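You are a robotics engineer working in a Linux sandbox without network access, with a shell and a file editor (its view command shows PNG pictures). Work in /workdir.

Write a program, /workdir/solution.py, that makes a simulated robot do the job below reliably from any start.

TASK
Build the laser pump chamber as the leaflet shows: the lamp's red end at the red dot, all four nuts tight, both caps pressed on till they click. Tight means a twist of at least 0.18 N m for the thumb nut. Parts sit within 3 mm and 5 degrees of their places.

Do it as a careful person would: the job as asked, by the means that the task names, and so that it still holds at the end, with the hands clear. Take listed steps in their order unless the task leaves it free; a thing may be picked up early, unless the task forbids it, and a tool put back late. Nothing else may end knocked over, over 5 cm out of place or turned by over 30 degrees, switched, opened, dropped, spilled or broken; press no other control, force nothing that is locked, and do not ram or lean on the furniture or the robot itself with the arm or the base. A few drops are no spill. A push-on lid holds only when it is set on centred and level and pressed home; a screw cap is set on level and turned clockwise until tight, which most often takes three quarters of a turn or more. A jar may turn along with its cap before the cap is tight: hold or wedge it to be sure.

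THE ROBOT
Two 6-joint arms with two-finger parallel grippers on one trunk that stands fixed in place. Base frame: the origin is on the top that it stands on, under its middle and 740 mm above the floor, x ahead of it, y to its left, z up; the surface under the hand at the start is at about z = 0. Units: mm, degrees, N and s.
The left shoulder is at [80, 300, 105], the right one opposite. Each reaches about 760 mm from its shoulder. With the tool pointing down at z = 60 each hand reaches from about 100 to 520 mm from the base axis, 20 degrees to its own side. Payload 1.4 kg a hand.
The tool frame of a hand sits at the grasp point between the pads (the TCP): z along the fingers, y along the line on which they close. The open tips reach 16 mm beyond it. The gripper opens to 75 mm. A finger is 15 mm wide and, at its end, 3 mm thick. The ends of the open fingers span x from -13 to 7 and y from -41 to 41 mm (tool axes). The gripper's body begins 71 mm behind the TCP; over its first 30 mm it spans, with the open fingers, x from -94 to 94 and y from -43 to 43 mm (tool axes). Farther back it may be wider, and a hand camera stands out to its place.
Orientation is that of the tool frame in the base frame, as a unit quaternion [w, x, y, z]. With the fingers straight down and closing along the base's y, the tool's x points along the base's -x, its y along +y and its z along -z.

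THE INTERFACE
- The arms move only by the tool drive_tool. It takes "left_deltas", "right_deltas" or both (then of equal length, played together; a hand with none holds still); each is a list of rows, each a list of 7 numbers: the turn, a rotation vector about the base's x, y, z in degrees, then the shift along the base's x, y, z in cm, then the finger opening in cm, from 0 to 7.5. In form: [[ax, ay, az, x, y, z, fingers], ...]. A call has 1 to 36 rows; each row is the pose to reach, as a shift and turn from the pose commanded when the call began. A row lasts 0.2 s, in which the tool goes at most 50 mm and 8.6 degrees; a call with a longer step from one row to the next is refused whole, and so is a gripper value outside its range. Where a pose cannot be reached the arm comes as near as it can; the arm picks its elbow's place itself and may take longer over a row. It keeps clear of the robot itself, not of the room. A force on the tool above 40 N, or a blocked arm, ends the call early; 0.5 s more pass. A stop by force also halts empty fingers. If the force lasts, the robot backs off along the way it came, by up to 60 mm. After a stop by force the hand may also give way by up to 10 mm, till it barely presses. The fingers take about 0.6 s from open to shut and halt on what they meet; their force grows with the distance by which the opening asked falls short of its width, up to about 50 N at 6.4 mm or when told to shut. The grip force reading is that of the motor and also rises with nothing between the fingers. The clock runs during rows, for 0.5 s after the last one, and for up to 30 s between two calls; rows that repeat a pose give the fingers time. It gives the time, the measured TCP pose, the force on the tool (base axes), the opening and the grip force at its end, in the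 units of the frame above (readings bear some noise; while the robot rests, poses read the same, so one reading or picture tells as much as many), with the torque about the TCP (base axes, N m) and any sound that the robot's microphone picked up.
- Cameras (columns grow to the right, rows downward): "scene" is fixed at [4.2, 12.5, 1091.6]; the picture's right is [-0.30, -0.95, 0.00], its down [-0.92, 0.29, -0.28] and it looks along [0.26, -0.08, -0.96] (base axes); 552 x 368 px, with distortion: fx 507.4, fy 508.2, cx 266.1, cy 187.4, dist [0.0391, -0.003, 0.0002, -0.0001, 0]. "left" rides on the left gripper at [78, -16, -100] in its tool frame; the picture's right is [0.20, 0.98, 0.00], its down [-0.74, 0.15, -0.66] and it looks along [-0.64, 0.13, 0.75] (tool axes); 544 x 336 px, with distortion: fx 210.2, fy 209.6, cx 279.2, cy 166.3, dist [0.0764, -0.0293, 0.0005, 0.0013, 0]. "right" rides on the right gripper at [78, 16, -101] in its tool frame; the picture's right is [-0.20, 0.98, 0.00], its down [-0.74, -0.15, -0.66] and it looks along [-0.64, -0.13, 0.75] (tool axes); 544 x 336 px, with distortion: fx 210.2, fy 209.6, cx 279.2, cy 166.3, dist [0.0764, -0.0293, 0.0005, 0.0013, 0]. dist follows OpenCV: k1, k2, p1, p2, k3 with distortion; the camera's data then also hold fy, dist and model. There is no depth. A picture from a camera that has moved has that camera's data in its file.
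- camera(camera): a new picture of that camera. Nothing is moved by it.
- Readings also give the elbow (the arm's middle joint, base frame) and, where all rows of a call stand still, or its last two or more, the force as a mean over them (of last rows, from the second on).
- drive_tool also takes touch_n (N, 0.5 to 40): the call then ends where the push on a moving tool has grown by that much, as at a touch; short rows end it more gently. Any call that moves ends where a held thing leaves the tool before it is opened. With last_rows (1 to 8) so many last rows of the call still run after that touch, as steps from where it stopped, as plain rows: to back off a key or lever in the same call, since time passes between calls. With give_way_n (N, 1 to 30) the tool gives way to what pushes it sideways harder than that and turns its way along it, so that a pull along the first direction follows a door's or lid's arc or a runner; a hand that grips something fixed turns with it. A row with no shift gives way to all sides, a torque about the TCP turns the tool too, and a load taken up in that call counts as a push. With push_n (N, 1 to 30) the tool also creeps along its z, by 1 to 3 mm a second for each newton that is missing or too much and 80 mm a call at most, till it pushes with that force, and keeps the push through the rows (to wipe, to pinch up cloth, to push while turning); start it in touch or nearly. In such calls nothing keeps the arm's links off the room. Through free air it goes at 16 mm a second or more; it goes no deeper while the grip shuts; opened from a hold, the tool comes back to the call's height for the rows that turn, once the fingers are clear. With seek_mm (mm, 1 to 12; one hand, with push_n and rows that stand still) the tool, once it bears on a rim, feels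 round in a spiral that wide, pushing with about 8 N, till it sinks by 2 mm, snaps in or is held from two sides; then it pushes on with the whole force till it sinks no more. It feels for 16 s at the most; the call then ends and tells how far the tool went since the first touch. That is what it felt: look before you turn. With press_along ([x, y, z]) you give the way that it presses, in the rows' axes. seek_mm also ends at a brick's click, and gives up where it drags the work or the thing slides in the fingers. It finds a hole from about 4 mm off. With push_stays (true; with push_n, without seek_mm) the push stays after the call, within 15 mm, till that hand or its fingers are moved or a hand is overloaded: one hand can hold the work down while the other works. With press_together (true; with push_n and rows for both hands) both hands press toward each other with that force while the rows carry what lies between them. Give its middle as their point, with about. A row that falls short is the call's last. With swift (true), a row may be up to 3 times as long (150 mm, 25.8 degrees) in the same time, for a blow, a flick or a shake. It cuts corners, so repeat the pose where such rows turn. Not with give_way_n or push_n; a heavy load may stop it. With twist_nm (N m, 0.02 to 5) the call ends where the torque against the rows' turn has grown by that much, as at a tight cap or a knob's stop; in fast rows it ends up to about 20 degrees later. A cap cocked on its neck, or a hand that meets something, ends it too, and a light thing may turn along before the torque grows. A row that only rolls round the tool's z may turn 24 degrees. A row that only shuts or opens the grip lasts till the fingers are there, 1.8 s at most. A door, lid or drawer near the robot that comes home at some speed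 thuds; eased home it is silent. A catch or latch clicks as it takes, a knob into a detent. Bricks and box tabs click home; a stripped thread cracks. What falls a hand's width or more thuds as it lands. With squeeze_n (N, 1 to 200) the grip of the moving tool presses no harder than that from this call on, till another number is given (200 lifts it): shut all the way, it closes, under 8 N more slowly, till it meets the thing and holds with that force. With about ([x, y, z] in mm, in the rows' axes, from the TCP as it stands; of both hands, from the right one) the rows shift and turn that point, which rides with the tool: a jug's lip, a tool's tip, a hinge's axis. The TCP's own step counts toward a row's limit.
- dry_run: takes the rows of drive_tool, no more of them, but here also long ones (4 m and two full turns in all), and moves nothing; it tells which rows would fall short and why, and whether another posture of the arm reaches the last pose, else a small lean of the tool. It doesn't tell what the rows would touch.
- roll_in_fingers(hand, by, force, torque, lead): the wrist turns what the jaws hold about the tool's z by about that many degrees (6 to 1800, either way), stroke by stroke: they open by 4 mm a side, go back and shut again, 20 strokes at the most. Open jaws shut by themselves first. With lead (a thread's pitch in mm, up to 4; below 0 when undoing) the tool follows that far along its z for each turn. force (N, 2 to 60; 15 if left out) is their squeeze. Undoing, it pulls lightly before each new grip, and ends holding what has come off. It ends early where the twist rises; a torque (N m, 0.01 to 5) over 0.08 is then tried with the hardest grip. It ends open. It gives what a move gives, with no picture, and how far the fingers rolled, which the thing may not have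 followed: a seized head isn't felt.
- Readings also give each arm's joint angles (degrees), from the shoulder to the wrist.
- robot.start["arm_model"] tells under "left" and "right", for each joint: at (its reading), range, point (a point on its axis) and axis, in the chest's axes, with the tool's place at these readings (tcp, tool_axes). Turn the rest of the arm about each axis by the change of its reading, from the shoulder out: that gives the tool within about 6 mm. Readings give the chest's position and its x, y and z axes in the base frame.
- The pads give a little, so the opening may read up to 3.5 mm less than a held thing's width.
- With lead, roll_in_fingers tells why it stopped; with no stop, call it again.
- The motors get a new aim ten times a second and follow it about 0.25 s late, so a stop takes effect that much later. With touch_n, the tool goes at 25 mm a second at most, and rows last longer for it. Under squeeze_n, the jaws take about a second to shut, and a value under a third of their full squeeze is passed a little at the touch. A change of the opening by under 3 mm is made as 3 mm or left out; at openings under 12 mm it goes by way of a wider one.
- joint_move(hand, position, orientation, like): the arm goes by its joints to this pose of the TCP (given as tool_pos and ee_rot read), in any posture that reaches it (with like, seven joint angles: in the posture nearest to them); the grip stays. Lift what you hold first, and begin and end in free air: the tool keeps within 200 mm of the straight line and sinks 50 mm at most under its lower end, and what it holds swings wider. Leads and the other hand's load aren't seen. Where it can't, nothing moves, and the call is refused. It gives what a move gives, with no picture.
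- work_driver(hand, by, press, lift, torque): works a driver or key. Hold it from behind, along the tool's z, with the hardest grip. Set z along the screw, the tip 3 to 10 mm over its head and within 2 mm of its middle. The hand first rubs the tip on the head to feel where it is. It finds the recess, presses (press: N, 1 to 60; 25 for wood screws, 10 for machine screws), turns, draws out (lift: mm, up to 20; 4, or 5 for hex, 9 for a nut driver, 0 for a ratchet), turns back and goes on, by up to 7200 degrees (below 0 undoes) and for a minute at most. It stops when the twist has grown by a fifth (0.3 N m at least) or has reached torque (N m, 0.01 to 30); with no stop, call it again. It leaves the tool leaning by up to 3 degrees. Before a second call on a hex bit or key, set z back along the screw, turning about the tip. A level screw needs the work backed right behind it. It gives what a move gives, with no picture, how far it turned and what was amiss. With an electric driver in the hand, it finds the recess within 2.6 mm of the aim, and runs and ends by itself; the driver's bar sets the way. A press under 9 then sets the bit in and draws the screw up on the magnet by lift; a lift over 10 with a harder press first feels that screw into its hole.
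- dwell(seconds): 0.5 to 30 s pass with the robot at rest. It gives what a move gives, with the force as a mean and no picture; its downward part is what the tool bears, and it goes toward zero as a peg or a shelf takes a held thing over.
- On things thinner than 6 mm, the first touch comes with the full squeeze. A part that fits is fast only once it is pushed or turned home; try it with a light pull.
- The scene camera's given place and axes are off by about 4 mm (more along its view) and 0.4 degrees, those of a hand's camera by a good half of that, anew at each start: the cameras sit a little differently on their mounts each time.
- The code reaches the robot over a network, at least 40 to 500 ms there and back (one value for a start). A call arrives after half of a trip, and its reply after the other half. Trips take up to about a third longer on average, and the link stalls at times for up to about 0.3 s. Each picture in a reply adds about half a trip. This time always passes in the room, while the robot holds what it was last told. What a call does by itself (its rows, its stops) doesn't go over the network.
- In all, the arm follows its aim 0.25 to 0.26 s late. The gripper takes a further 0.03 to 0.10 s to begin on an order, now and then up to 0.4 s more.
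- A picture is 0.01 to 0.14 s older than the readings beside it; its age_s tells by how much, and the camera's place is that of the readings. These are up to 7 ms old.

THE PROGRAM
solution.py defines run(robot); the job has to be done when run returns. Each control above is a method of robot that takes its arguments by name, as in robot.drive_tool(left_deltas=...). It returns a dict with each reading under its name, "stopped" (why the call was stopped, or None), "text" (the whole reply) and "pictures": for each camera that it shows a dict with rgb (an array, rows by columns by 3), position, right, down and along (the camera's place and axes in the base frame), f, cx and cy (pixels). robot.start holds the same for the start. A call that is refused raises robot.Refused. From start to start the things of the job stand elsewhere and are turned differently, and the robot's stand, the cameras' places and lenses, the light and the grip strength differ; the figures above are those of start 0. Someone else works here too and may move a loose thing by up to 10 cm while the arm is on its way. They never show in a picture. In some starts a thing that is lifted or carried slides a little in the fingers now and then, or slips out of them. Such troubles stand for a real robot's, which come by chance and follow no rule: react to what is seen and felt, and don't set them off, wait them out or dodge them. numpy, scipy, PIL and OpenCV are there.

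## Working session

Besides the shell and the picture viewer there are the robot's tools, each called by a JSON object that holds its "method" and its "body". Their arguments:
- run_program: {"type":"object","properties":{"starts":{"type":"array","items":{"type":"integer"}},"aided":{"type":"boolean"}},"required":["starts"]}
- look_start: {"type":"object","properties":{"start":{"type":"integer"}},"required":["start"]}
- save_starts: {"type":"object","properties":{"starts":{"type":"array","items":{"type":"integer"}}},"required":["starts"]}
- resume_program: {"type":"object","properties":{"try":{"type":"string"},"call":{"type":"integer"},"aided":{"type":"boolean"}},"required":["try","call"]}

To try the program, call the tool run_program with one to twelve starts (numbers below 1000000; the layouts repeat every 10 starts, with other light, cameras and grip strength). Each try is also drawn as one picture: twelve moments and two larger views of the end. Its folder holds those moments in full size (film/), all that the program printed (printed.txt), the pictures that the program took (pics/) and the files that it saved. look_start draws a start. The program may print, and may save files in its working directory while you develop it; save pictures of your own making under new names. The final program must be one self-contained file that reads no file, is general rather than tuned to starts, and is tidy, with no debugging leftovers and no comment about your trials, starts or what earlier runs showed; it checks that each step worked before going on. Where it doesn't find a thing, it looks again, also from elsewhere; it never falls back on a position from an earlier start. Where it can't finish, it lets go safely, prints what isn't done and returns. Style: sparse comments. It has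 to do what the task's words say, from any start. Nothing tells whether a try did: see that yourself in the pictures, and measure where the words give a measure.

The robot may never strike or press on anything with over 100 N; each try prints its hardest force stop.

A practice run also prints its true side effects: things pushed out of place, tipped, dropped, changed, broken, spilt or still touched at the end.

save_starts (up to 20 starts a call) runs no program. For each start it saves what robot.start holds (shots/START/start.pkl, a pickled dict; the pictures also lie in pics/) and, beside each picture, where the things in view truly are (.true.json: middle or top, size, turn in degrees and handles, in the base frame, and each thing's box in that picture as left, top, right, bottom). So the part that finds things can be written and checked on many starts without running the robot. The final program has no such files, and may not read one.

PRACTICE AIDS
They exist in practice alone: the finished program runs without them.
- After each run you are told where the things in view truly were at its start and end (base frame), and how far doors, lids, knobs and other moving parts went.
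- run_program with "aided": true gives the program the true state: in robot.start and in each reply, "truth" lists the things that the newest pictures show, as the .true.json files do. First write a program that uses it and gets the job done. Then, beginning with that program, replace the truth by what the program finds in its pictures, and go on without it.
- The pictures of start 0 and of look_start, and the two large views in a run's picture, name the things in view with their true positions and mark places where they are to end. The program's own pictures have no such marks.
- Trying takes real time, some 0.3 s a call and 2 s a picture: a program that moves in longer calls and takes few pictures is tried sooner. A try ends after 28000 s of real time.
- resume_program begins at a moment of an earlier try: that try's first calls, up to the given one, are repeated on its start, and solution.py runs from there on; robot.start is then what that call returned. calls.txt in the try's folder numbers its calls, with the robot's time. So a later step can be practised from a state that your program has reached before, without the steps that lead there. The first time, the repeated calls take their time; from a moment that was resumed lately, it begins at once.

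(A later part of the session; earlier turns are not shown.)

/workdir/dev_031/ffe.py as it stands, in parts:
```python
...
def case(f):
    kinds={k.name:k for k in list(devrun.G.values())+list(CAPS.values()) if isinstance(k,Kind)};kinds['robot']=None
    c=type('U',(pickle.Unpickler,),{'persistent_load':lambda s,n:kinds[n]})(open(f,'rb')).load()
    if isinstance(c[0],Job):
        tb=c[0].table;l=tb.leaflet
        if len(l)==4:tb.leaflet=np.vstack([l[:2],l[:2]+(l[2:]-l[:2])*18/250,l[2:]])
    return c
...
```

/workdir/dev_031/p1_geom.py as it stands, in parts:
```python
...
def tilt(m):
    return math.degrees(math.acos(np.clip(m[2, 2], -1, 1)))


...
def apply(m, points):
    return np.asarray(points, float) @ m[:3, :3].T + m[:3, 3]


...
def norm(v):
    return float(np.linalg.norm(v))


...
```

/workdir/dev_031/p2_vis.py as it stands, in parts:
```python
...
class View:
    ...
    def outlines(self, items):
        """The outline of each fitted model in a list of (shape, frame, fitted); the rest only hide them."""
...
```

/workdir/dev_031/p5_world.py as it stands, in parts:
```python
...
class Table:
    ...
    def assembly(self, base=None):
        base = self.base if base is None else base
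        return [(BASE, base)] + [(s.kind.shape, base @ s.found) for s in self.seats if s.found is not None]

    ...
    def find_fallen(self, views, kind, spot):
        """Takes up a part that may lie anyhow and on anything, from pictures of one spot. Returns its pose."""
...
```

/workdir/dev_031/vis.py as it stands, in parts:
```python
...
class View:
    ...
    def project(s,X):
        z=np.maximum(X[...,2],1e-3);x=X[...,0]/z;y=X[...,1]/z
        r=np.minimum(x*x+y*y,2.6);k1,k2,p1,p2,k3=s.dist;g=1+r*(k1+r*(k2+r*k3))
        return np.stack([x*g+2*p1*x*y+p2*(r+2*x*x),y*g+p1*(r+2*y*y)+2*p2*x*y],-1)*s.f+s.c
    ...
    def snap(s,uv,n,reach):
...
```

```bash
cd /workdir && for r in runs/029_* runs/030_* runs/031_*; do awk -v r=${r#runs/} '/ plan /{p=$0} /  lies/{if(w){print r, "|", substr(l,index(l,"]")+1,8), "|", substr(p,1,125), "|", substr($0,index($0,"]")+1,55); w=0}; l=$0} /set down/{w=1; s=$0}' $r/notes.txt; done | grep "thumb nut" | sed 's/  */ /g' | cut -c1-200 | awk 'NR<=14 || NR%3==0'; ls ff
```

```text
029_start64 | 7.49 Te | #578 plan thumb nut 2.51 right 16 24.99 [-3.4 -5.9 19.8] 60.00 0.00 [470.0 -300.0 19.8] 25.00 | 0.18 Terr[-1.6 -0.1 -2.0]y-177t0
029_start64 | 0.04 Te | #603 plan thumb nut 0.73 right 16 0.18 [-0.0 -0.0 19.0] 30.00 -0.00 [410.0 -300.0 19.0] 0.00 | 0.23 Terr[-0.6 -0.0 -0.7]y153t0
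029_start64 | 0.04 Te | #627 plan thumb nut 0.06 right 16 0.23 [-0.0 0.0 19.0] 0.00 -0.00 [410.0 -300.0 19.0] 0.00 | 0.34 Terr[0.2 -0.4 -1.9]y152t0
029_start64 | 0.04 Te | #652 plan thumb nut 0.07 right 16 0.34 [0.0 -0.0 19.0] 0.00 -0.00 [410.0 -300.0 19.0] 0.00 | 0.13 Terr[-0.1 -0.4 -1.9]y152t0
029_start64 | 0.04 Te | #675 plan thumb nut 0.07 right 16 0.13 [0.0 -0.0 19.0] 0.00 -0.00 [410.0 -300.0 19.0] 0.00 | 0.17 Terr[-0.6 -0.9 -0.9]y152t0
029_start64 | 0.04 Te | #701 plan thumb nut 0.06 right 16 0.17 [0.0 0.0 19.0] -0.00 -0.00 [410.0 -300.0 19.0] 0.00 | 0.24 Terr[-0.1 -0.9 -1.2]y152t0
029_start64 | 0.04 Te | #726 plan thumb nut 0.95 right 16 0.24 [0.0 0.0 19.0] 0.00 30.00 [380.0 -300.0 19.0] 0.00 | 0.16 Terr[-0.5 -0.5 -1.0]y-178t0
029_start64 | 0.04 Te | #750 plan thumb nut 0.07 right 16 0.16 [0.0 0.0 19.0] 0.00 -0.00 [380.0 -300.0 19.0] 0.00 | 0.08 Terr[-0.6 -1.0 -1.0]y-178t0
029_start64 | 0.04 Te | #775 plan thumb nut 0.95 right 16 0.08 [-0.0 0.0 19.0] -0.00 -0.00 [290.0 -300.0 19.0] 0.00 | 0.25 Terr[0.3 0.2 0.5]y-178t0
029_start64 | 0.04 Te | #799 plan thumb nut 0.08 right 16 0.25 [0.0 0.0 19.0] -0.00 -0.00 [290.0 -300.0 19.0] 0.00 | 0.21 Terr[-0.6 0.3 -0.4]y-178t0
029_start64 | 0.04 Te | #824 plan thumb nut 0.35 right 16 0.21 [0.0 0.0 19.0] -0.00 -0.00 [320.0 -300.0 19.0] 0.00 | 0.12 Terr[-0.9 -0.0 -0.1]y-178t0
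029_start64 | 0.04 Te | #848 plan thumb nut 0.08 right 16 0.12 [-0.0 0.0 19.0] -0.00 -0.00 [320.0 -300.0 19.0] 0.00 | 0.03 Terr[-1.5 -1.8 0.8]y-178t0
029_start64 | 0.04 Te | #870 plan thumb nut 0.36 right 16 0.03 [0.0 0.0 19.0] -0.00 -0.00 [350.0 -300.0 19.0] 0.00 | 0.19 Terr[-0.7 -0.8 -0.5]y-178t0
029_start64 | 0.04 Te | #892 plan thumb nut 0.37 right 16 12.06 [-3.3 -0.0 19.8] -0.00 -0.00 [380.0 -300.0 19.8] 12.00 | 0.14 Terr[-0.8 -0.8 -0.3]y-178t0
029_start64 | 0.04 Te | #918 plan thumb nut 0.08 right 16 0.14 [0.0 -0.0 19.0] -0.00 -0.00 [380.0 -300.0 19.0] 0.00 | 0.13 Terr[-0.8 -1.2 -1.3]y-178t0
029_start64 | 0.04 Te | #988 plan thumb nut 0.98 right 16 0.21 [0.0 -0.0 19.0] -0.00 -0.00 [260.0 -300.0 19.0] 0.00 | 0.03 Terr[-0.5 -0.5 1.2]y-177t0
029_start64 | 0.04 Te | #1059 plan thumb nut 0.08 right 16 0.09 [-0.0 -0.0 19.0] -0.00 -0.00 [260.0 -300.0 19.0] 0.00 | 0.17 Terr[-1.5 -0.4 0.8]y-177t0
029_start64 | 0.04 Te | #1131 plan thumb nut 0.09 right 16 0.06 [0.0 0.0 19.0] -0.00 -0.00 [320.0 -300.0 19.0] 0.00 | 0.27 Terr[-0.4 0.2 -1.0]y-148t0
029_start64 | 0.04 Te | #1202 plan thumb nut 0.96 right 16 0.18 [0.0 0.0 19.0] -0.00 -0.00 [350.0 -300.0 19.0] 0.00 | 0.11 Terr[-0.9 -0.6 -0.0]y-118t0
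029_start64 | 0.04 Te | #1272 plan thumb nut 0.69 right 16 0.30 [0.0 0.0 19.0] -0.00 -0.00 [410.0 -300.0 19.0] 0.00 | 0.19 Terr[-0.3 -1.1 -1.7]y-117t0
029_start64 | 0.04 Te | #1346 plan thumb nut 0.37 right 16 0.03 [0.0 0.0 19.0] -0.00 -0.00 [260.0 -300.0 19.0] 0.00 | 0.18 Terr[-0.6 0.4 0.2]y-118t0
029_start64 | 0.04 Te | #1415 plan thumb nut 1.01 right 16 12.01 [-3.3 0.0 19.8] -0.00 -0.00 [290.0 -330.0 19.8] 12.00 | 0.17 Terr[-0.9 -1.5 0.4]y-88t0
029_start64 | 0.04 Te | #1486 plan thumb nut 0.54 right 16 0.19 [0.0 0.0 19.0] -0.00 -0.00 [290.0 -300.0 19.0] 0.00 | 0.30 Terr[-0.8 -1.3 0.1]y-89t0
029_start64 | 0.04 Te | #1557 plan thumb nut 1.50 right 16 28.06 [5.3 5.3 19.7] 45.00 75.00 [290.0 -300.0 19.7] 28.00 | 0.14 Terr[-0.7 -1.3 1.1]y-59t0
029_start64 | 0.04 Te | #1629 plan thumb nut 1.08 right 16 25.23 [-6.8 0.0 19.8] 0.00 30.00 [260.0 -300.0 19.8] 25.00 | 0.34 Terr[-0.0 -0.6 -0.6]y-58t0
029_start64 | 0.04 Te | #1697 plan thumb nut 0.74 right 16 12.20 [-3.3 0.0 19.8] -0.00 -0.00 [350.0 -300.0 19.8] 12.00 | 0.16 Terr[0.2 -1.7 -1.4]y-27t0
029_start64 | 0.04 Te | #1769 plan thumb nut 0.39 right 16 0.14 [0.0 0.0 19.0] -0.00 -0.00 [260.0 -300.0 19.0] 0.00 | 0.13 Terr[-0.3 -1.0 0.6]y3t0
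029_start64 | 0.04 Te | #1842 plan thumb nut 0.96 right 16 14.06 [3.9 -0.0 19.9] 0.00 30.00 [290.0 -300.0 19.9] 14.00 | 0.13 Terr[0.4 -1.5 -0.2]y64t0
030_start78 | 179.62 | #734 plan thumb nut 2.92 right 16 0.38 [0.0 0.0 -9.5] 0.00 -90.00 [440.0 -300.0 21.8] 64.00 | 179.78 Terr[0.1 -1.0 -1.7]y-146t180
030_start85 | 0.41 Te | #773 plan thumb nut 2.48 right 16 0.01 [0.0 0.0 19.0] -75.00 -15.00 [440.0 -300.0 19.0] 0.00 | 0.18 Terr[0.7 -1.1 -2.6]y-46t0
030_start85 | 0.01 Te | #849 plan thumb nut 0.05 right 16 0.13 [-0.0 0.0 19.0] 0.00 -0.00 [440.0 -300.0 19.0] 0.00 | 0.07 Terr[-0.4 0.4 -2.1]y-46t0
030_start85 | 0.01 Te | #921 plan thumb nut 0.04 right 16 0.17 [-0.0 0.0 19.0] -0.00 -0.00 [440.0 -300.0 19.0] 0.00 | 0.12 Terr[0.4 -0.7 -2.0]y-45t0
030_start85 | 0.01 Te | #1015 plan thumb nut 2.20 right 16 11.91 [-3.3 -0.0 -10.3] 0.00 -0.00 [410.0 -360.0 22.9] 64.61 | 179.72 Terr[0.2 -0.3 -2.8]y-106t180
030_start85 | 0.01 Te | #1106 plan thumb nut 3.11 right 16 0.14 [-0.0 17.0 7.5] 30.62 30.00 [470.0 -360.0 21.0] 64.00 | 0.36 Terr[0.6 -0.3 -2.4]y105t0
030_start85 | 0.01 Te | #1175 plan thumb nut 0.32 right 16 0.07 [0.0 0.0 19.0] -0.00 -0.00 [380.0 -300.0 19.0] 0.00 | 0.10 Terr[-0.3 -0.3 -0.7]y75t0
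030_start85 | 0.01 Te | #1246 plan thumb nut 0.60 right 16 0.11 [-0.0 0.0 19.0] 0.00 -0.00 [260.0 -300.0 19.0] 0.00 | 0.03 Terr[-0.2 -1.0 0.1]y45t0
030_start85 | 0.01 Te | #1354 plan thumb nut 0.35 right 16 0.11 [0.0 0.0 19.0] -0.00 -0.00 [320.0 -300.0 19.0] 0.00 | 0.26 Terr[-0.3 0.0 -0.4]y75t0
030_start85 | 0.01 Te | #1423 plan thumb nut 0.60 right 16 0.09 [0.0 0.0 19.0] 0.00 -0.00 [260.0 -300.0 19.0] 0.00 | 0.26 Terr[-0.1 -0.8 -0.1]y74t0
030_start85 | 0.01 Te | #1491 plan thumb nut 0.93 right 16 12.05 [3.3 0.0 19.8] 0.00 -30.00 [320.0 -300.0 19.8] 12.00 | 0.22 Terr[0.9 -0.3 -0.8]y15t0
030_start85 | 0.01 Te | #1560 plan thumb nut 0.72 right 16 12.08 [-3.2 0.9 19.8] -15.00 -15.00 [290.0 -300.0 19.8] 12.00 | 0.19 Terr[-1.0 1.2 -0.7]y-15t0
030_start85 | 0.01 Te | #1630 plan thumb nut 1.08 right 16 0.13 [0.0 0.0 19.0] -0.00 -0.00 [260.0 -270.0 19.0] 0.00 | 0.20 Terr[1.2 -0.2 -1.2]y-15t0
030_start85 | 0.01 Te | #1700 plan thumb nut 1.07 right 16 0.16 [0.0 0.0 19.0] 0.00 -0.00 [260.0 -270.0 19.0] 0.00 | 0.12 Terr[0.1 0.3 -0.1]y15t0
031_start100 | 179.79 | #643 plan thumb nut 2.36 left 16 0.21 [0.0 -0.0 -5.5] 0.00 -30.00 [440.0 330.0 21.5] 64.00 | 179.79 
031_start100 | 179.94 | #716 plan thumb nut 2.17 left 16 0.06 [0.0 0.0 -5.5] -0.00 -30.00 [440.0 330.0 21.5] 64.00 | 179.73 
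031_start100 | 179.76 | #789 plan thumb nut 2.60 left 16 0.24 [0.0 0.0 -5.5] 0.00 -30.00 [470.0 300.0 21.5] 64.00 | 179.89 Terr[7.8 1.6 -0.6]y-160t180
031_start100 | 179.75 | #863 plan thumb nut 1.74 left 16 0.25 [-0.0 0.0 -5.5] 90.00 30.00 [470.0 360.0 21.5] 64.00 | 179.80 
031_start100 | 179.91 | #955 plan thumb nut 2.74 left 16 0.09 [-0.0 -0.0 -5.5] -15.00 15.00 [470.0 210.0 21.5] 64.00 | 179.80 
031_start100 | 179.71 | #1030 plan thumb nut 2.39 left 16 0.29 [0.0 0.0 -5.5] 0.00 -30.00 [440.0 330.0 21.5] 64.00 | 179.67 
031_start100 | 179.56 | #1132 plan thumb nut 1.58 left 16 0.44 [-0.0 0.0 -5.5] 90.00 30.00 [470.0 360.0 21.5] 64.00 | 0.52 Terr[7.8 1.3 -4.2]y106t180
027_60_107.pkl
027_61_130.pkl
027_62_82.pkl
027_63_216.pkl
027_63_278.pkl
027_63_297.pkl
027_63_324.pkl
027_63_642.pkl
027_64_58.pkl
027_65_169.pkl
027_65_213.pkl
027_65_318.pkl
027_65_540.pkl
027_66_1093.pkl
027_66_131.pkl
027_66_175.pkl
027_66_216.pkl
027_66_472.pkl
027_66_574.pkl
027_66_858.pkl
027_66_882.pkl
027_66_906.pkl
027_67_118.pkl
027_67_194.pkl
027_67_235.pkl
027_67_254.pkl
027_67_344.pkl
027_67_94.pkl
027_68_618.pkl
027_68_70.pkl
027_69_596.pkl
029_60_108.pkl
029_60_155.pkl
029_60_161.pkl
029_60_204.pkl
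029_60_247.pkl
029_60_293.pkl
029_60_479.pkl
029_60_485.pkl
029_60_619.pkl
029_62_120.pkl
029_62_173.pkl
029_62_267.pkl
029_62_320.pkl
029_62_326.pkl
029_62_369.pkl
029_62_376.pkl
029_62_470.pkl
029_62_476.pkl
029_63_104.pkl
029_64_114.pkl
029_64_159.pkl
029_64_165.pkl
029_64_218.pkl
029_64_224.pkl
029_64_59.pkl
029_65_109.pkl
029_65_177.pkl
029_65_217.pkl
029_65_225.pkl
029_67_110.pkl
029_67_161.pkl
029_67_208.pkl
029_67_214.pkl
029_67_235.pkl
029_67_305.pkl
029_67_350.pkl
029_67_356.pkl
029_67_428.pkl
029_67_449.pkl
029_67_507.pkl
029_67_678.pkl
029_67_702.pkl
029_67_727.pkl
029_67_778.pkl
029_67_81.pkl
029_67_87.pkl
```

```bash
cd /workdir && ./n.sh 031_start100 1132 1200 230 | head -40; grep -E "fallen|colour" runs/031_start100/notes.txt | cut -c1-260 | tail -24; cat dev/grab.py dev/ffe.py ffe.sh
```

```text
#1132 plan thumb nut 1.58 left 16 0.44 [-0.0 0.0 -5.5] 90.00 30.00 [470.0 360.0 21.5] 64.00
#1134 refit thumb nut 0.70 1.00 0.94 [0.5 -0.1 1.0 0.9 0.9 -0.0] Terr[8.0 0.5 -1.2]y166t180
#1137 refit thumb nut 0.58 1.00 0.94 [-0.3 -0.3 0.7 0.0 -0.0 -0.0] Terr[7.8 0.2 -0.5]y166t180
#1140 gripped [-0.4 1.3 -1.4 -0.2 -0.1 -0.1] [-0.6 -0.6 0.6 0.0 0.0 -0.1] 24.20
#1142 hold thumb nut 0.54 [-0.1 -0.1 -0.1 -0.0 0.1 -0.0] 24.20 Terr[7.3 -0.4 1.8]y166t179
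#1143 lagging [-2.1 -2.0 -5.3 -0.3 0.3 0.0] [0.5 1.0 -0.8]
#1146   set down [-1.1 1.9 0.9 1.0 0.6 -0.1] [0.5 0.2 1.2]
#1156 fallen 15 [] ['(5.04 0.55 [481.7 337.4 -3.7] 0.52)', '(5.04 0.55 [481.8 337.3 -3.7] 0.49)', '(5.03 0.55 [481.7 337.4 -3.6] 0.50)']
#1156   colour ['(4.08 0.56 [481.1 337.8 -4.0] 3.72)', '(4.06 0.56 [481.0 337.7 -4.0] 3.72)', '(4.05 0.56 [481.1 337.7 -4.0] 3.39)']
#1156   lies [481.7 337.4 -3.7] 0.52 Terr[7.8 1.3 -4.2]y106t180
#1157 plan thumb nut 4.76 left 16 9.53 [-2.8 0.0 19.7] -0.00 -0.84 [297.3 -52.3 89.9] 10.00
#1159 refit thumb nut 0.65 1.00 0.95 [0.2 0.4 -0.6 0.3 -0.4 -0.0] Terr[8.0 1.7 -4.8]y106t180
#1162 refit thumb nut 0.59 1.00 0.97 [0.5 -1.8 0.5 0.0 -0.0 -0.0] Terr[8.5 -0.1 -4.3]y106t180
#1165 gripped [-1.4 1.3 -2.1 0.0 0.1 0.2] [-0.6 0.7 -0.7 -0.1 0.1 -0.2] 24.30
#1167 hold thumb nut 0.54 [0.8 -0.1 0.5 -0.0 0.4 0.0] 24.30 Terr[7.5 1.0 -2.0]y106t178
#1168 lagging [-1.5 -1.4 -5.1 -0.4 0.4 -0.1] [1.2 -1.6 -0.1]
#1171 hold thumb nut 0.57 [-0.1 0.0 0.0 -0.0 -0.1 0.0] 24.30 Terr[2.9 1.4 -2.6]y105t180
#1173   down 9.20 [-0.3 0.5 -6.6 0.1 -0.1 -0.0]
#1174   home [0.6 0.1 -3.7 0.2 0.1 -0.0]
#1174   window 26 3
#1177   pulled 24.52
#1178   AGAIN Terr[2.2 1.3 -3.2]y-60t180
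#1182 hold thumb nut 0.55 [-0.0 -0.1 0.1 0.0 -0.1 -0.0] 24.30 Terr[3.1 1.8 -2.6]y105t179
#1184   down 9.20 [0.6 0.7 -4.1 -0.2 0.2 0.1]
#1185   home [-0.2 0.9 -4.4 0.3 0.3 -0.0]
#1185   window 26 3
#1188   pulled 24.35
#1189   AGAIN Terr[2.3 1.2 -4.0]y-60t179
#1193 hold thumb nut 0.58 [-0.0 -0.0 0.2 0.1 0.5 -0.0] 24.30 Terr[3.6 1.9 -3.5]y105t180
#1195   down 9.20 [-0.6 -0.6 -4.9 0.1 -0.1 -0.1]
#1196   home [-1.7 1.9 -5.2 0.5 0.4 -0.0]
#1196   window 26 3
#1199   pulled 22.48
#1200   AGAIN Terr[2.1 2.2 -4.2]y-60t179
#908 fallen 17 [] ['(4.59 0.53 [453.5 350.7 15.4] 179.77)', '(4.58 0.53 [453.5 350.7 15.4] 179.78)', '(4.55 0.53 [453.5 350.7 15.4] 179.77)']
#908   colour ['(3.70 0.53 [453.4 350.7 15.4] 179.33)', '(3.68 0.53 [453.4 350.7 15.4] 179.26)', '(3.68 0.53 [453.4 350.8 15.4] 179.17)']
#931 fallen 15 [] ['(6.35 0.63 [481.4 321.3 14.6] 179.56)', '(6.35 0.63 [481.4 321.3 14.6] 179.56)', '(6.35 0.63 [481.4 321.3 14.6] 179.56)']
#931   colour ['(5.01 0.62 [481.3 321.2 14.6] 178.65)', '(4.95 0.62 [481.4 321.2 14.6] 178.71)', '(4.79 0.61 [481.0 321.9 -3.8] 3.56)']
#953 fallen 16 [] ['(6.35 0.64 [465.1 276.9 13.6] 179.91)', '(6.35 0.64 [465.1 276.9 13.6] 179.91)', '(6.35 0.64 [465.1 276.9 13.6] 179.91)']
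#953   colour ['(5.11 0.64 [465.1 277.0 13.6] 179.65)', '(5.06 0.63 [465.1 276.9 13.7] 179.35)', '(5.04 0.63 [465.1 277.0 13.6] 179.46)']
#977 fallen 15 [] ['(7.20 0.67 [479.2 185.2 12.7] 179.80)', '(7.20 0.67 [479.2 185.2 12.7] 179.80)', '(7.20 0.67 [479.2 185.2 12.7] 179.81)']
#977   colour ['(5.81 0.67 [479.1 185.2 12.7] 179.34)', '(5.81 0.67 [479.1 185.2 12.7] 179.46)', '(5.79 0.67 [479.1 185.2 12.7] 179.24)']
#1002 fallen 15 [] ['(4.94 0.55 [452.4 338.7 15.0] 179.66)', '(4.92 0.55 [452.4 338.7 15.0] 179.66)', '(4.92 0.55 [452.4 338.7 15.0] 179.66)']
#1002   colour ['(4.02 0.56 [452.5 338.7 14.9] 177.88)', '(3.98 0.55 [452.5 338.7 14.9] 177.85)', '(3.91 0.55 [452.5 338.7 14.9] 177.92)']
#1028 fallen 15 [] ['(6.96 0.66 [488.0 332.5 13.7] 179.71)', '(6.96 0.66 [488.0 332.5 13.7] 179.71)', '(6.96 0.66 [488.0 332.5 13.7] 179.71)']
#1028   colour ['(5.59 0.66 [488.0 332.5 13.6] 179.08)', '(5.57 0.66 [488.0 332.5 13.6] 179.10)', '(5.54 0.65 [488.0 332.5 13.6] 179.01)']
#1053 fallen 15 [] ['(6.10 0.61 [453.7 357.8 15.0] 179.67)', '(6.10 0.61 [453.7 357.8 15.0] 179.67)', '(6.08 0.61 [453.7 357.8 15.0] 179.67)']
#1053   colour ['(4.94 0.62 [453.6 357.8 15.0] 178.88)', '(4.58 0.59 [453.3 357.9 -3.2] 0.83)', '(4.55 0.59 [453.2 358.0 -3.2] 1.18)']
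#1075 fallen 15 [] ['(5.83 0.63 [509.2 347.7 14.1] 179.81)', '(5.80 0.62 [509.2 347.7 14.1] 179.80)', '(5.80 0.62 [509.2 347.7 14.1] 179.80)']
#1075   colour ['(4.62 0.62 [509.2 347.7 14.0] 179.24)', '(4.10 0.58 [509.9 347.5 -4.5] 2.46)', '(4.04 0.58 [509.5 347.6 -4.4] 0.80)']
#1081 fallen 15 [] ['(6.90 0.56 [508.7 347.4 14.4] 179.71)', '(6.90 0.56 [508.7 347.4 14.4] 179.71)', '(6.90 0.56 [508.7 347.4 14.4] 179.70)']
#1081   colour ['(4.15 0.48 [507.7 347.2 -3.6] 6.98)', '(3.51 0.45 [507.2 345.2 -2.0] 22.90)', '(3.46 0.45 [505.7 348.2 -1.7] 22.46)']
#1106 fallen 15 [] ['(5.79 0.60 [459.4 358.5 14.6] 179.92)', '(5.78 0.60 [459.4 358.5 14.6] 179.91)', '(5.78 0.60 [459.4 358.5 14.6] 179.91)']
#1106   colour ['(4.62 0.60 [459.3 358.7 14.8] 179.25)', '(4.51 0.59 [459.3 358.7 15.1] 178.30)', '(4.12 0.56 [459.5 358.8 -3.8] 1.63)']
#1130 fallen 15 [] ['(5.62 0.59 [483.6 339.6 13.3] 179.56)', '(5.62 0.59 [483.6 339.6 13.3] 179.56)', '(5.61 0.59 [483.6 339.6 13.3] 179.56)']
#1130   colour ['(4.46 0.59 [483.7 339.7 13.3] 178.16)', '(4.41 0.58 [483.7 339.8 13.3] 177.94)', '(4.40 0.58 [483.7 339.7 13.3] 178.05)']
#1156 fallen 15 [] ['(5.04 0.55 [481.7 337.4 -3.7] 0.52)', '(5.04 0.55 [481.8 337.3 -3.7] 0.49)', '(5.03 0.55 [481.7 337.4 -3.6] 0.50)']
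#1156   colour ['(4.08 0.56 [481.1 337.8 -4.0] 3.72)', '(4.06 0.56 [481.0 337.7 -4.0] 3.72)', '(4.05 0.56 [481.1 337.7 -4.0] 3.39)']
# replays runs and saves every find_fallen case to ff/
exec(open('/workdir/dev/sv.py').read())
import os,re
for d in sys.argv[1:]:
    devrun.load(d+'/extra.py' if os.path.exists(d+'/extra.py') else None);G=devrun.G
    notes=open(d+'/notes.txt').read()
    want=[int(n) for n in re.findall(r'#(\d+) fallen',notes)]
    states=sorted(int(f.split('_')[-1][:-4]) for f in glob.glob(d+'/state_*.pkl'))
    st,L=devrun.read(d)
    orig=G['Table'].find_fallen
    for s in sorted({max(x for x in states if x<w) for w in want}):
        nxt=min([x for x in states if x>s],default=1e9);mine=[w for w in want if s<w<=nxt][:3]
        R=devrun.Replay(d);R.L=R.L[s:];R.upto=max(mine)+1
        job=devrun.restore(f'{d}/state_{s}.pkl',R)
        def ff(self,views,kind,spot):
            n=devrun.N[0];T=[]
            for c in L[max(0,n-12):n][::-1]:
                if isinstance(c[2],dict):T+=[t for t in c[2].get('truth') or [] if t['name'] and not any(t['name']==u['name'] and np.linalg.norm(np.array(t['centre'])-u['centre'])<3 for u in T)]
            devrun.P(open(f'ff/{d[5:8]}_{d.split("start")[1]}_{n}.pkl','wb')).dump((job,views,kind,spot,T));print(d[5:],n,kind.name)
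            orig(self,views,kind,spot)
        G['Table'].find_fallen=ff
        if 'DROPPED' in G:
            cuts=[(int(a),float(b)) for a,b in re.findall(r'#(\d+) DROP \D+ ([\d.]+)',notes) if s<int(a)<=nxt]
            G['DROPPED'].clear()
            class Rg:
                def __init__(s):s.v=[0,cuts[0][1]**(1/1.5)] if cuts else [1]
                def random(s):return s.v.pop(0) if s.v else 1
            G['RNG'][0]=Rg()
        try:job.work()
        except devrun.End:pass
exec(open('/workdir/dev/sv.py').read())
import time,os
def case(f):
    kinds={k.name:k for k in list(devrun.G.values())+list(CAPS.values()) if isinstance(k,Kind)};kinds['robot']=None
    c=type('U',(pickle.Unpickler,),{'persistent_load':lambda s,n:kinds[n]})(open(f,'rb')).load()
    if isinstance(c[0],Job):
        tb=c[0].table;l=tb.leaflet
        if len(l)==4:tb.leaflet=np.vstack([l[:2],l[:2]+(l[2:]-l[:2])*18/250,l[2:]])
    return c
def centre(kind,m):return apply(m,kind.middle)
def one(f,draw=False):
    job,views,kind,spot,T=case(f);tb=job.table;n=len(tb.sightings);t=time.time();devrun.LOG.clear()
    old=list(tb.sightings);tb.find_fallen(views,kind,spot);new=[s for s in tb.sightings if not any(s is o for o in old) and s[0]>1]
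    T=[t_ for t_ in T if devrun.NAMES[kind.name] in t_['name']]
    tr=min(T,key=lambda t_:norm(np.array(t_['centre'])[:2]-spot),default=None)
    if new:
        q,_,m=new[0];c=centre(kind,m);tr=min(T,key=lambda t_:norm(np.array(t_['centre'])-c),default=None)
        s=f"q{q-1:.2f} tilt{tilt(m):.0f} err{(c-tr['centre']).round(0) if tr else c.round()}"
        if draw:
            for v in views:shot(v,[(kind.shape,m,True)])
    else:s='NONE'
    print(f[3:-4],kind.name[:6],s,'T',tr and (np.round(tr['centre']).astype(int).tolist(),tr['tilt']),f'{time.time()-t:.0f}s')
if __name__=='__main__':
    if os.environ.get('D'):os.system('rm -rf /tmp/shots;mkdir -p /tmp/shots');devrun.SHOT[0]='/tmp/shots'
    for f in sys.argv[1:]:
        one(f,os.environ.get('D'))
        if os.environ.get('D'):print('\n'.join(l[:400] for l in devrun.LOG))
#!/bin/bash
cd /workdir; export OMP_NUM_THREADS=1
ls ff/${1:-}*.pkl | xargs -P2 -n4 python3 dev/ffe.py 2>&1 | sort | cut -c1-200
```

```bash
cd /workdir && cat dev/p2_vis.py
```

```text
# ---------------------------------------------------------------- pictures

CELL = 3
GRID = np.mgrid[110:600:CELL, -500:460:CELL, 0:1].transpose(3, 1, 2, 0)[0].astype(float)


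class View:
    """One picture of a hand camera, whose frame is pose."""

    def __init__(self, picture):
        self.image = picture['rgb'].astype(np.float32)
        self.focal = np.array([picture['f'], picture.get('fy', picture['f'])])
        self.centre = np.array([picture['cx'], picture['cy']])
        self.dist = np.array(picture.get('dist', np.zeros(5)), float)
        self.free = np.zeros(self.image.shape[:2], bool)
        self.free[3:-3, 3:-3] = True
        self.pose, self.colours = np.eye(4), None

    def classify(self, grey):
        """Sorts the pixels by colour, given how a grey as bright as the table looks."""
        f = np.log(cv2.GaussianBlur(self.image, (0, 0), 0.8) + 4) - grey
        light, a, b = f.mean(2), f[..., 0] - f[..., 1], f[..., 2] - f[..., 1]
        plain = np.hypot(a, b) < 0.13
        self.colours = {
            'white': plain & (light > 0.55), 'grey': plain & (a > -0.07) & (light > -0.2),
            'black': (light < -0.42) & (a > -0.1) & (a < 0.15) & (b > -0.15),
            'gold': (a > -0.05) & (a < 0.2 - 0.25 * b) & (b < -0.42), 'orange': (a > 0.2 - 0.25 * b) & (b < -0.45),
            'red': (a > 0.55) & (b > -0.4), 'pink': (a > 0.12) & (b > 0.08),
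            'blue': (a < -0.3) & (b > 0.42), 'green': (a < -0.32) & (b < -0.14)}

    def blobs(self, colour, z):
        _, _, stats, middles = cv2.connectedComponentsWithStats((self.colours[colour] & self.free).astype(np.uint8))
        middles = middles[1:][stats[1:, 4] > 50]
        return self.on_level(middles, z) if len(middles) else []

    def from_above(self, layer, z):
        """A layer of the picture laid onto the table's grid at height z; 0.4 where nothing is seen."""
        points = apply(inv(self.pose), GRID + z * UP).astype(np.float32)
        pixels = self.project(points).astype(np.float32)
        pixels[(points[..., 2] < 30) | ((points * points).sum(2) > 430 ** 2)] = -9
        return cv2.remap(np.where(self.free, layer, 0.4).astype(np.float32), pixels, None, cv2.INTER_LINEAR,
                         borderValue=0.4)

    def search(self, kind, lie, count):
        """The likeliest places for a part that lies on the table like the frame lie."""
        if (self.colours[kind.patches[0][0]] & self.free).sum() < 40:
            return []
        boxes = [apply(lie, box) for _, box in kind.patches_at(lie)]
        maps = [np.minimum(*(self.from_above(self.colours[colour], z) for z in (box[:, 2].min(), box[:, 2].max())))
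                for (colour, _), box in zip(kind.patches, boxes)]
        cells = np.argwhere(cv2.blur(maps[0], (2, 2)) > 0.7)
        if len(cells) < 4:
            return []
        half = int(np.linalg.norm(np.vstack(boxes)[:, :2], axis=1).max() / CELL) + 5
        window = tuple(slice(max(lo - 2 * half, 0), hi + 2 * half) for lo, hi in zip(cells.min(0), cells.max(0)))
        grid = GRID[window]
        yaws = np.arange(0, 360 / (len(kind.spins) if abs(lie[2, 2]) > 0.9 else 1), 15 if half < 13 else 6)
        scores = np.zeros((len(yaws),) + grid.shape[:2], np.float32)
        for score, yaw in zip(scores, yaws):
            for layer, box in zip(maps, boxes):
                inner = np.zeros((2 * half + 1,) * 2, np.uint8)
                hull = cv2.convexHull((8 * (apply(at(0, 0, 0, yaw), box)[:, 1::-1] / CELL + half)).astype(np.int32))
                cv2.fillConvexPoly(inner, hull, 1, shift=3)
                band = cv2.dilate(inner, None, iterations=3) - cv2.dilate(inner, None)
                score += cv2.filter2D(layer[window], -1, inner / inner.sum() - band / band.sum()) / len(maps)
        found, best = [], scores.max(0)
        while len(found) < count and best.max() > 0.35:
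            i, j = np.unravel_index(best.argmax(), best.shape)
            place, pivot = at(*grid[i, j], yaws[scores[:, i, j].argmax()]), boxes[0].mean(0)
            spins = (0, -6, 6, -12, 12) if norm(pivot[:2]) > 30 else (0,)
            found.append([place @ at(*pivot, spin) @ at(*-pivot) @ lie for spin in spins])
            best[np.linalg.norm(grid - grid[i, j], axis=2) < 18] = 0
        return sum(found, [])

    def filling(self, kind, m):
        """The share of the part's patches that is in view, and the share of that in the right colour."""
        seen, right = [], []
        for colour, box in kind.patches_at(m):
            points = apply(inv(self.pose) @ m, cloud([box], 4))
            pixels = self.project(points)
            free = self.lookup(self.free, pixels) & (points[:, 2] > 15)
            seen.append(free.mean())
            right.append((self.lookup(self.colours[colour], pixels) & free).mean())
        return min(seen[0], np.mean(seen)), min(right[0] / (seen[0] + 1e-6), sum(right) / (sum(seen) + 1e-6))

    def strays(self, colour, points):
        """How many millimetres each point of the world is from where the picture has that colour."""
        gaps = cv2.distanceTransform((~(self.free & self.colours[colour])).astype(np.uint8), cv2.DIST_L2, 3)
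        points = apply(inv(self.pose), points)
        pixels = self.project(points)
        gap = self.lookup(gaps, pixels) * points[..., 2] / self.focal[0]
        return np.where(self.lookup(self.free, pixels) & (points[..., 2] > 15), gap, np.nan)

    def distance(self, m):
        return norm(m[:3, 3] - self.pose[:3, 3])

    def hide(self, shape, m):
        self.free &= ~self.silhouette([points for _, points in shape.solids], m, 2)

    def project(self, points):
        z = np.maximum(points[..., 2], 1e-3)
        x, y = points[..., 0] / z, points[..., 1] / z
        r = np.minimum(x * x + y * y, 2.6)
        k1, k2, p1, p2, k3 = self.dist
        g = 1 + r * (k1 + r * (k2 + r * k3))
        return np.stack([x * g + 2 * p1 * x * y + p2 * (r + 2 * x * x),
                         y * g + p1 * (r + 2 * y * y) + 2 * p2 * x * y], -1) * self.focal + self.centre

    def on_level(self, pixels, z):
        """Where the rays through these pixels meet a level plane, in the world."""
        k = np.array([[self.focal[0], 0, self.centre[0]], [0, self.focal[1], self.centre[1]], [0, 0, 1]])
        flat = cv2.undistortPoints(np.array(pixels, float).reshape(-1, 1, 2), k, self.dist).reshape(-1, 2)
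        rays = np.c_[flat, np.ones(len(flat))] @ self.pose[:3, :3].T
        return self.pose[:3, 3] + rays * ((z - self.pose[2, 3]) / np.minimum(rays[:, 2:], -1e-3))

    def lookup(self, layer, pixels):
        h, w = self.free.shape
        i = np.clip(pixels.round(), 0, [w - 1, h - 1]).astype(int)
        return layer[i[..., 1], i[..., 0]]

    def silhouette(self, pieces, m, grow=0):
        mask = np.zeros(self.free.shape, np.uint8)
        for points in pieces:
            points = apply(inv(self.pose) @ m, points)
            if points[:, 2].max() > 10:
                points[:, 2] = np.maximum(points[:, 2], 10)
                hull = cv2.convexHull((8 * self.project(points).clip(-3000, 3000)).astype(np.int32))
                cv2.fillConvexPoly(mask, hull, 1, shift=3)
        return (cv2.dilate(mask, np.ones((2 * grow + 1,) * 2, np.uint8)) if grow else mask) > 0

    def outline(self, shape, m, others):
        """A shape's visible edge points, their pixels and their normals; frames are in the camera's axes."""
        points, tangents = shape.edges(inv(m)[:3, 3])
        seen = apply(m, points)
        pixels = self.project(seen)
        step = self.project(apply(m, points + 0.2 * tangents)) - pixels
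        ok = self.lookup(self.free, pixels) & (seen[:, 2] > 15)
        ok &= np.linalg.norm(step, axis=1) * seen[:, 2] > 0.05 * self.focal[0]
        for other, pose in others:
            back = inv(pose)
            ok[ok] = ~other.hides(back[:3, 3], apply(back, seen[ok]), -0.1)
        step = unit(step[ok])
        return points[ok], pixels[ok], np.c_[-step[:, 1], step[:, 0]]

    def outlines(self, items):
        """The outline of each fitted model in a list of (shape, frame, fitted); the rest only hide them."""
        models = [(shape, inv(self.pose) @ m) for shape, m, _ in items]
        for i, (_, _, fitted) in enumerate(items):
            if fitted:
                outline = self.outline(*models[i], models[:i] + models[i + 1:])
                if len(outline[0]):
                    yield i, *outline

    def snap(self, pixels, normals, reach):
        """Distance along each normal to the likeliest image edge, and a weight for it."""
        k = np.arange(-reach - 1.5, reach + 1.6, 0.5)
        grid = pixels[:, None] + normals[:, None] * k[:, None]
        along = np.c_[normals[:, 1], -normals[:, 0]][:, None]
        line = sum(cv2.remap(self.image, (grid + a * along).astype(np.float32), None, cv2.INTER_CUBIC,
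                             borderMode=cv2.BORDER_REPLICATE) for a in (-1.2, 0, 1.2)) / 3
        slope = np.linalg.norm(line[:, 3:-1] + line[:, 4:] - line[:, :-4] - line[:, 1:-3], axis=2) / 2
        before, mid, after, k = slope[:, :-2], slope[:, 1:-1], slope[:, 2:], k[3:-3]
        score = ((mid >= before) & (mid > after)) * mid / (mid + 25) * np.exp(-0.5 * (k / (0.7 * reach)) ** 2)
        rows, i = np.arange(len(pixels)), score.argmax(1)
        a, b, c = before[rows, i], mid[rows, i], after[rows, i]
        found = score.max(1) > 0
        return found * (k[i] + 0.25 * (a - c) / np.minimum(a - 2 * b + c, -1e-6)), found * b * b / (b * b + 144)


def fit(views, items, sigma, reaches=(5, 3, 2, 2), start=None):
    """Finds the parameters x, near zero by sigma, that lay the models' edges on those of the pictures.

    items(x) lists the models. Returns x and the share of the edge points that match.
    """
    sigma = np.array(sigma, float)
    x = np.zeros(len(sigma)) if start is None else np.array(start, float)
    share = 0.0
    for reach in reaches:
        varied = [items(x + d) for d in 0.01 * np.eye(len(x))]
        rows = []
        for view in views:
            camera = inv(view.pose)
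            for i, points, pixels, normals in view.outlines(items(x)):
                moved = np.array([view.project(apply(camera @ v[i][1], points)) - pixels for v in varied])
                rows.append((100 * (moved * normals).sum(2).T, *view.snap(pixels, normals, reach)))
        if sum(len(r[0]) for r in rows) < 12:
            return x, 0.0
        jac, error, weight = (np.concatenate(a) for a in zip(*rows))
        step = np.zeros(len(x))
        for scale in np.geomspace(reach / 2, max(0.45, reach / 5), 5):
            w = weight / (1 + ((error - jac @ step) / scale) ** 2) ** 2 / 0.36
            step = np.linalg.solve(jac.T @ (jac * w[:, None]) + np.diag(sigma ** -2),
                                   jac.T @ (w * error) - x / sigma ** 2)
        x = x + step
        share = float((weight * np.exp(-0.5 * ((error - jac @ step) / 0.7) ** 2)).mean())
    return x, share


def best_fit(views, items, sigma, tries, reaches=(6, 4, 3, 2), enough=0.68):
    best = (np.zeros(len(sigma)), 0.0)
    for i in range(tries):
        start = RANDOM.normal(size=len(sigma)) * sigma * 0.6 * (i > 0)
        best = max(best, fit(views, items, sigma, reaches, start), key=lambda r: r[1])
        if best[1] > enough:
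            break
    return fit(views, items, sigma, (2,), best[0])


def fit_part(views, kind, pose, sigma, others=(), tries=4, within=np.eye(4), **options):
    """Fits a part near its likely pose in the frame within. Returns that pose and how well the pictures agree.

    A tube looks much the same when slid along its axis, so it is tried from several places.
    """
    hiding, fits = [(shape, m, False) for shape, m in others], []
    for slide in (0, 3, -3, 6, -6, 9, -9) if kind.axis == 1 and tries > 1 else (0,):
        start = pose @ at(0, slide)
        x, share = best_fit(views, lambda x: [(kind.shape, within @ nudge(start, x), True)] + hiding, sigma,
                            1 if slide else tries, **options)
        fits.append((kind.align(nudge(start, x), pose), share - 0.004 * abs(slide)))
    return max(fits, key=lambda f: f[1])
```

```bash
cd /workdir && export OMP_NUM_THREADS=1 && sed 's/\[:3\]$/[:40]/; s/if s<w<=nxt\]\[:3\]/if s<w<=nxt]/' dev/grab.py > dev/grab2.py && grep -n "mine=" dev/grab2.py && time python3 dev/grab2.py runs/031_start100 2>&1 | tail -30
```

```text
12:        nxt=min([x for x in states if x>s],default=1e9);mine=[w for w in want if s<w<=nxt][:40]
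Trouble with the right saddle: the fingers did not close on the saddle.
031_start100 58 saddle
Traceback (most recent call last):
  File "/workdir/dev/grab2.py", line 29, in <module>
    try:job.work()
        ~~~~~~~~^^
  File "/workdir/dev/p6_job.py", line 646, in work
    step()
    ~~~~^^
  File "/workdir/dev/devrun.py", line 45, in <lambda>
    G['Job'].build=lambda self:rest()
                               ~~~~^^
  File "/workdir/dev/devrun.py", line 44, in rest
    if not job.install(seat):return
           ~~~~~~~~~~~^^^^^^
  File "/workdir/dev/p6_job.py", line 618, in install
    self.examine(*lost)
    ~~~~~~~~~~~~^^^^^^^
  File "/workdir/dev/p6_job.py", line 116, in examine
    if norm(apply(where, kind.middle)[:2] - spot) < 40:
            ~~~~~^^^^^^^^^^^^^^^^^^^^
  File "/workdir/dev/p1_geom.py", line 73, in apply
    return np.asarray(points, float) @ m[:3, :3].T + m[:3, 3]
                                       ~^^^^^^^^
TypeError: 'NoneType' object is not subscriptable
real	0m6.441s
user	0m5.946s
sys	0m0.400s
```

```bash
cd /workdir && export OMP_NUM_THREADS=1 && sed -i 's/^            orig(self,views,kind,spot)/            return orig(self,views,kind,spot)/' dev/grab2.py dev/grab.py && time python3 dev/grab2.py runs/031_start100 2>&1 | grep -v Trouble | tail -30
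```

```text
031_start100 58 saddle
031_start100 66 saddle
031_start100 303 thumb nut
031_start100 311 thumb nut
031_start100 641 thumb nut
031_start100 666 thumb nut
031_start100 690 thumb nut
031_start100 714 thumb nut
031_start100 739 thumb nut
031_start100 762 thumb nut
031_start100 787 thumb nut
031_start100 811 thumb nut
031_start100 837 thumb nut
031_start100 861 thumb nut
031_start100 884 thumb nut
031_start100 908 thumb nut
031_start100 931 thumb nut
031_start100 953 thumb nut
031_start100 977 thumb nut
031_start100 1002 thumb nut
031_start100 1028 thumb nut
031_start100 1053 thumb nut
031_start100 1075 thumb nut
031_start100 1081 thumb nut
031_start100 1106 thumb nut
031_start100 1130 thumb nut
031_start100 1156 thumb nut
real	4m47.572s
user	4m46.880s
sys	0m0.607s
```

```bash
cd /workdir && export OMP_NUM_THREADS=1 && cat > /tmp/nv.py <<'E'
import sys;sys.path.insert(0,'/workdir/dev')
from ffe import *
tiles=[]
for f in ['031_100_641','031_100_953','031_100_1156','031_100_303']:
    job,views,kind,spot,T=case(f'ff/{f}.pkl');tb=job.table
    pose=tb.find_fallen(views,kind,spot)
    print(f,pose[:3,3],tilt(pose),len(views))
    row=[];row2=[]
    for v in views[-3:]:
        c=v.project(apply(inv(v.pose)@pose,kind.middle)).round().astype(int)
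        im=v.image.clip(0,255).astype(np.uint8)
        im=cv2.copyMakeBorder(im,40,40,40,40,cv2.BORDER_CONSTANT)
        crop=cv2.resize(im[c[1]+40-28:c[1]+40+28,c[0]+40-28:c[0]+40+28],None,fx=5,fy=5,interpolation=cv2.INTER_CUBIC)
        o=crop.copy()
        for i,p,px,n in v.outlines([(kind.shape,pose,True)]):
            e,w=v.snap(px,n,2)
            for a,ee,ww in zip(px,e,w):
                col=(0,255,0) if ww>.4 and abs(ee)<.6 else (255,0,0) if ww>.4 else (0,120,255)
                cv2.circle(o,tuple(int(t) for t in ((a-c+28+.5)*5-.5).round()),2,col,-1)
        row+=[crop[::-1,::-1],o[::-1,::-1]]
    while len(row)<6:row.append(np.zeros_like(row[0]))
    tiles.append(np.hstack(row))
cv2.imwrite('v/a.png',np.vstack(tiles)[...,::-1])
E
python3 /tmp/nv.py
```

```text
031_100_641 [485.28 329.72  13.32] 179.7885705591073 3
031_100_953 [465.07 276.94  13.65] 179.91422563957357 3
031_100_1156 [481.74 337.36  -3.67] 0.5232083730854917 3
031_100_303 [435.21  27.87  13.94] 179.77411413474553 3
```

View /workdir/v/a.png

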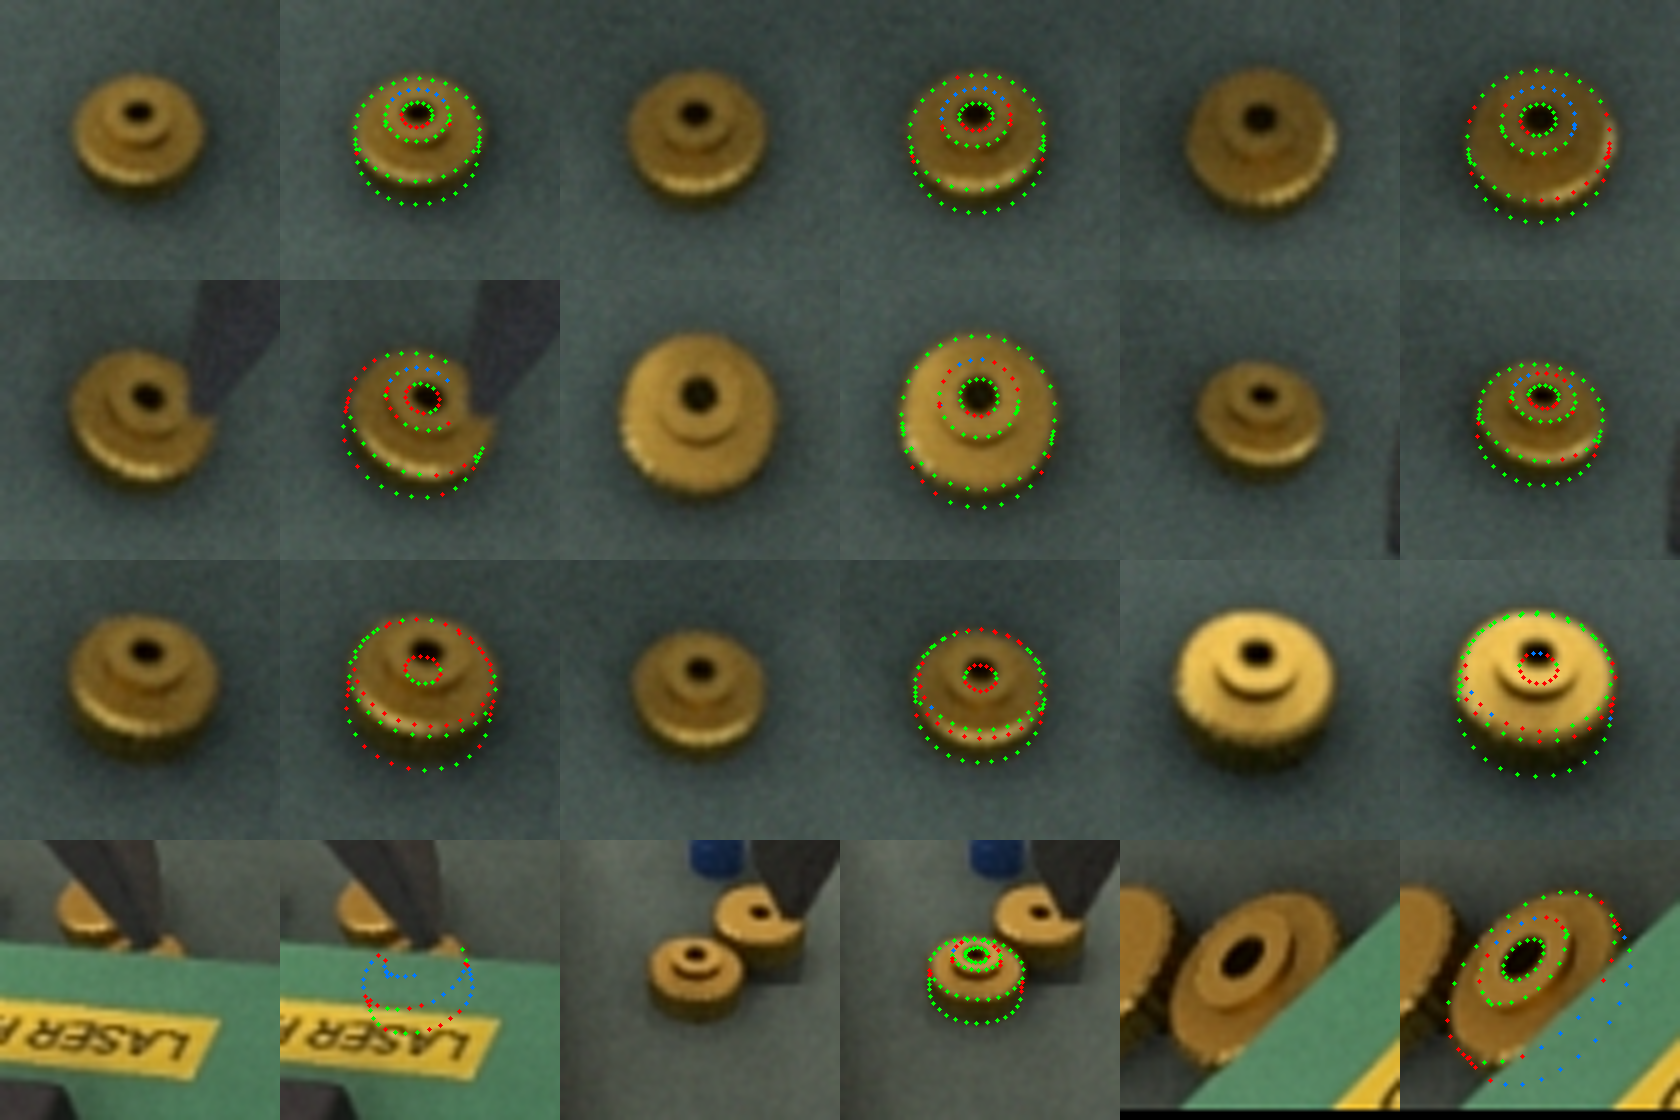

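```bash
cd /workdir && export OMP_NUM_THREADS=1 && cat > dev/nutcases.py <<'E'
import sys,glob;sys.path.insert(0,'/workdir/dev')
from ffe import *
import pickle
out=[]
for f in sorted(glob.glob('ff/*.pkl')):
    job,views,kind,spot,T=case(f)
    if kind is not NUT:continue
    tb=job.table;things=tb.assembly()
    pose=tb.find_fallen(views,kind,spot)
    c=apply(pose,kind.middle);T=[t for t in T if 'thumb nut' in t['name']]
    tr=min(T,key=lambda t:norm(np.array(t['centre'])-c),default=None)
    print(f,c.round(),round(tilt(pose)),tr and (np.round(tr['centre']),tr['tilt']),flush=True)
    out.append((f,views[-3:],pose,tr))
devrun.P(open('/workdir/hf/nuts.pk','wb')).dump(out)
E
time python3 dev/nutcases.py
```

```text
Traceback (most recent call last):
  File "/workdir/dev/nutcases.py", line 12, in <module>
    print(f,c.round(),round(tilt(pose)),tr and (np.round(tr['centre']),tr['tilt']),flush=True)
    ~~~~~^^^^^^^^^^^^^^^^^^^^^^^^^^^^^^^^^^^^^^^^^^^^^^^^^^^^^^^^^^^^^^^^^^^^^^^^^^^^^^^^^^^^^
TypeError: <lambda>() got an unexpected keyword argument 'flush'

real	0m9.204s
user	0m8.846s
sys	0m0.182s
```

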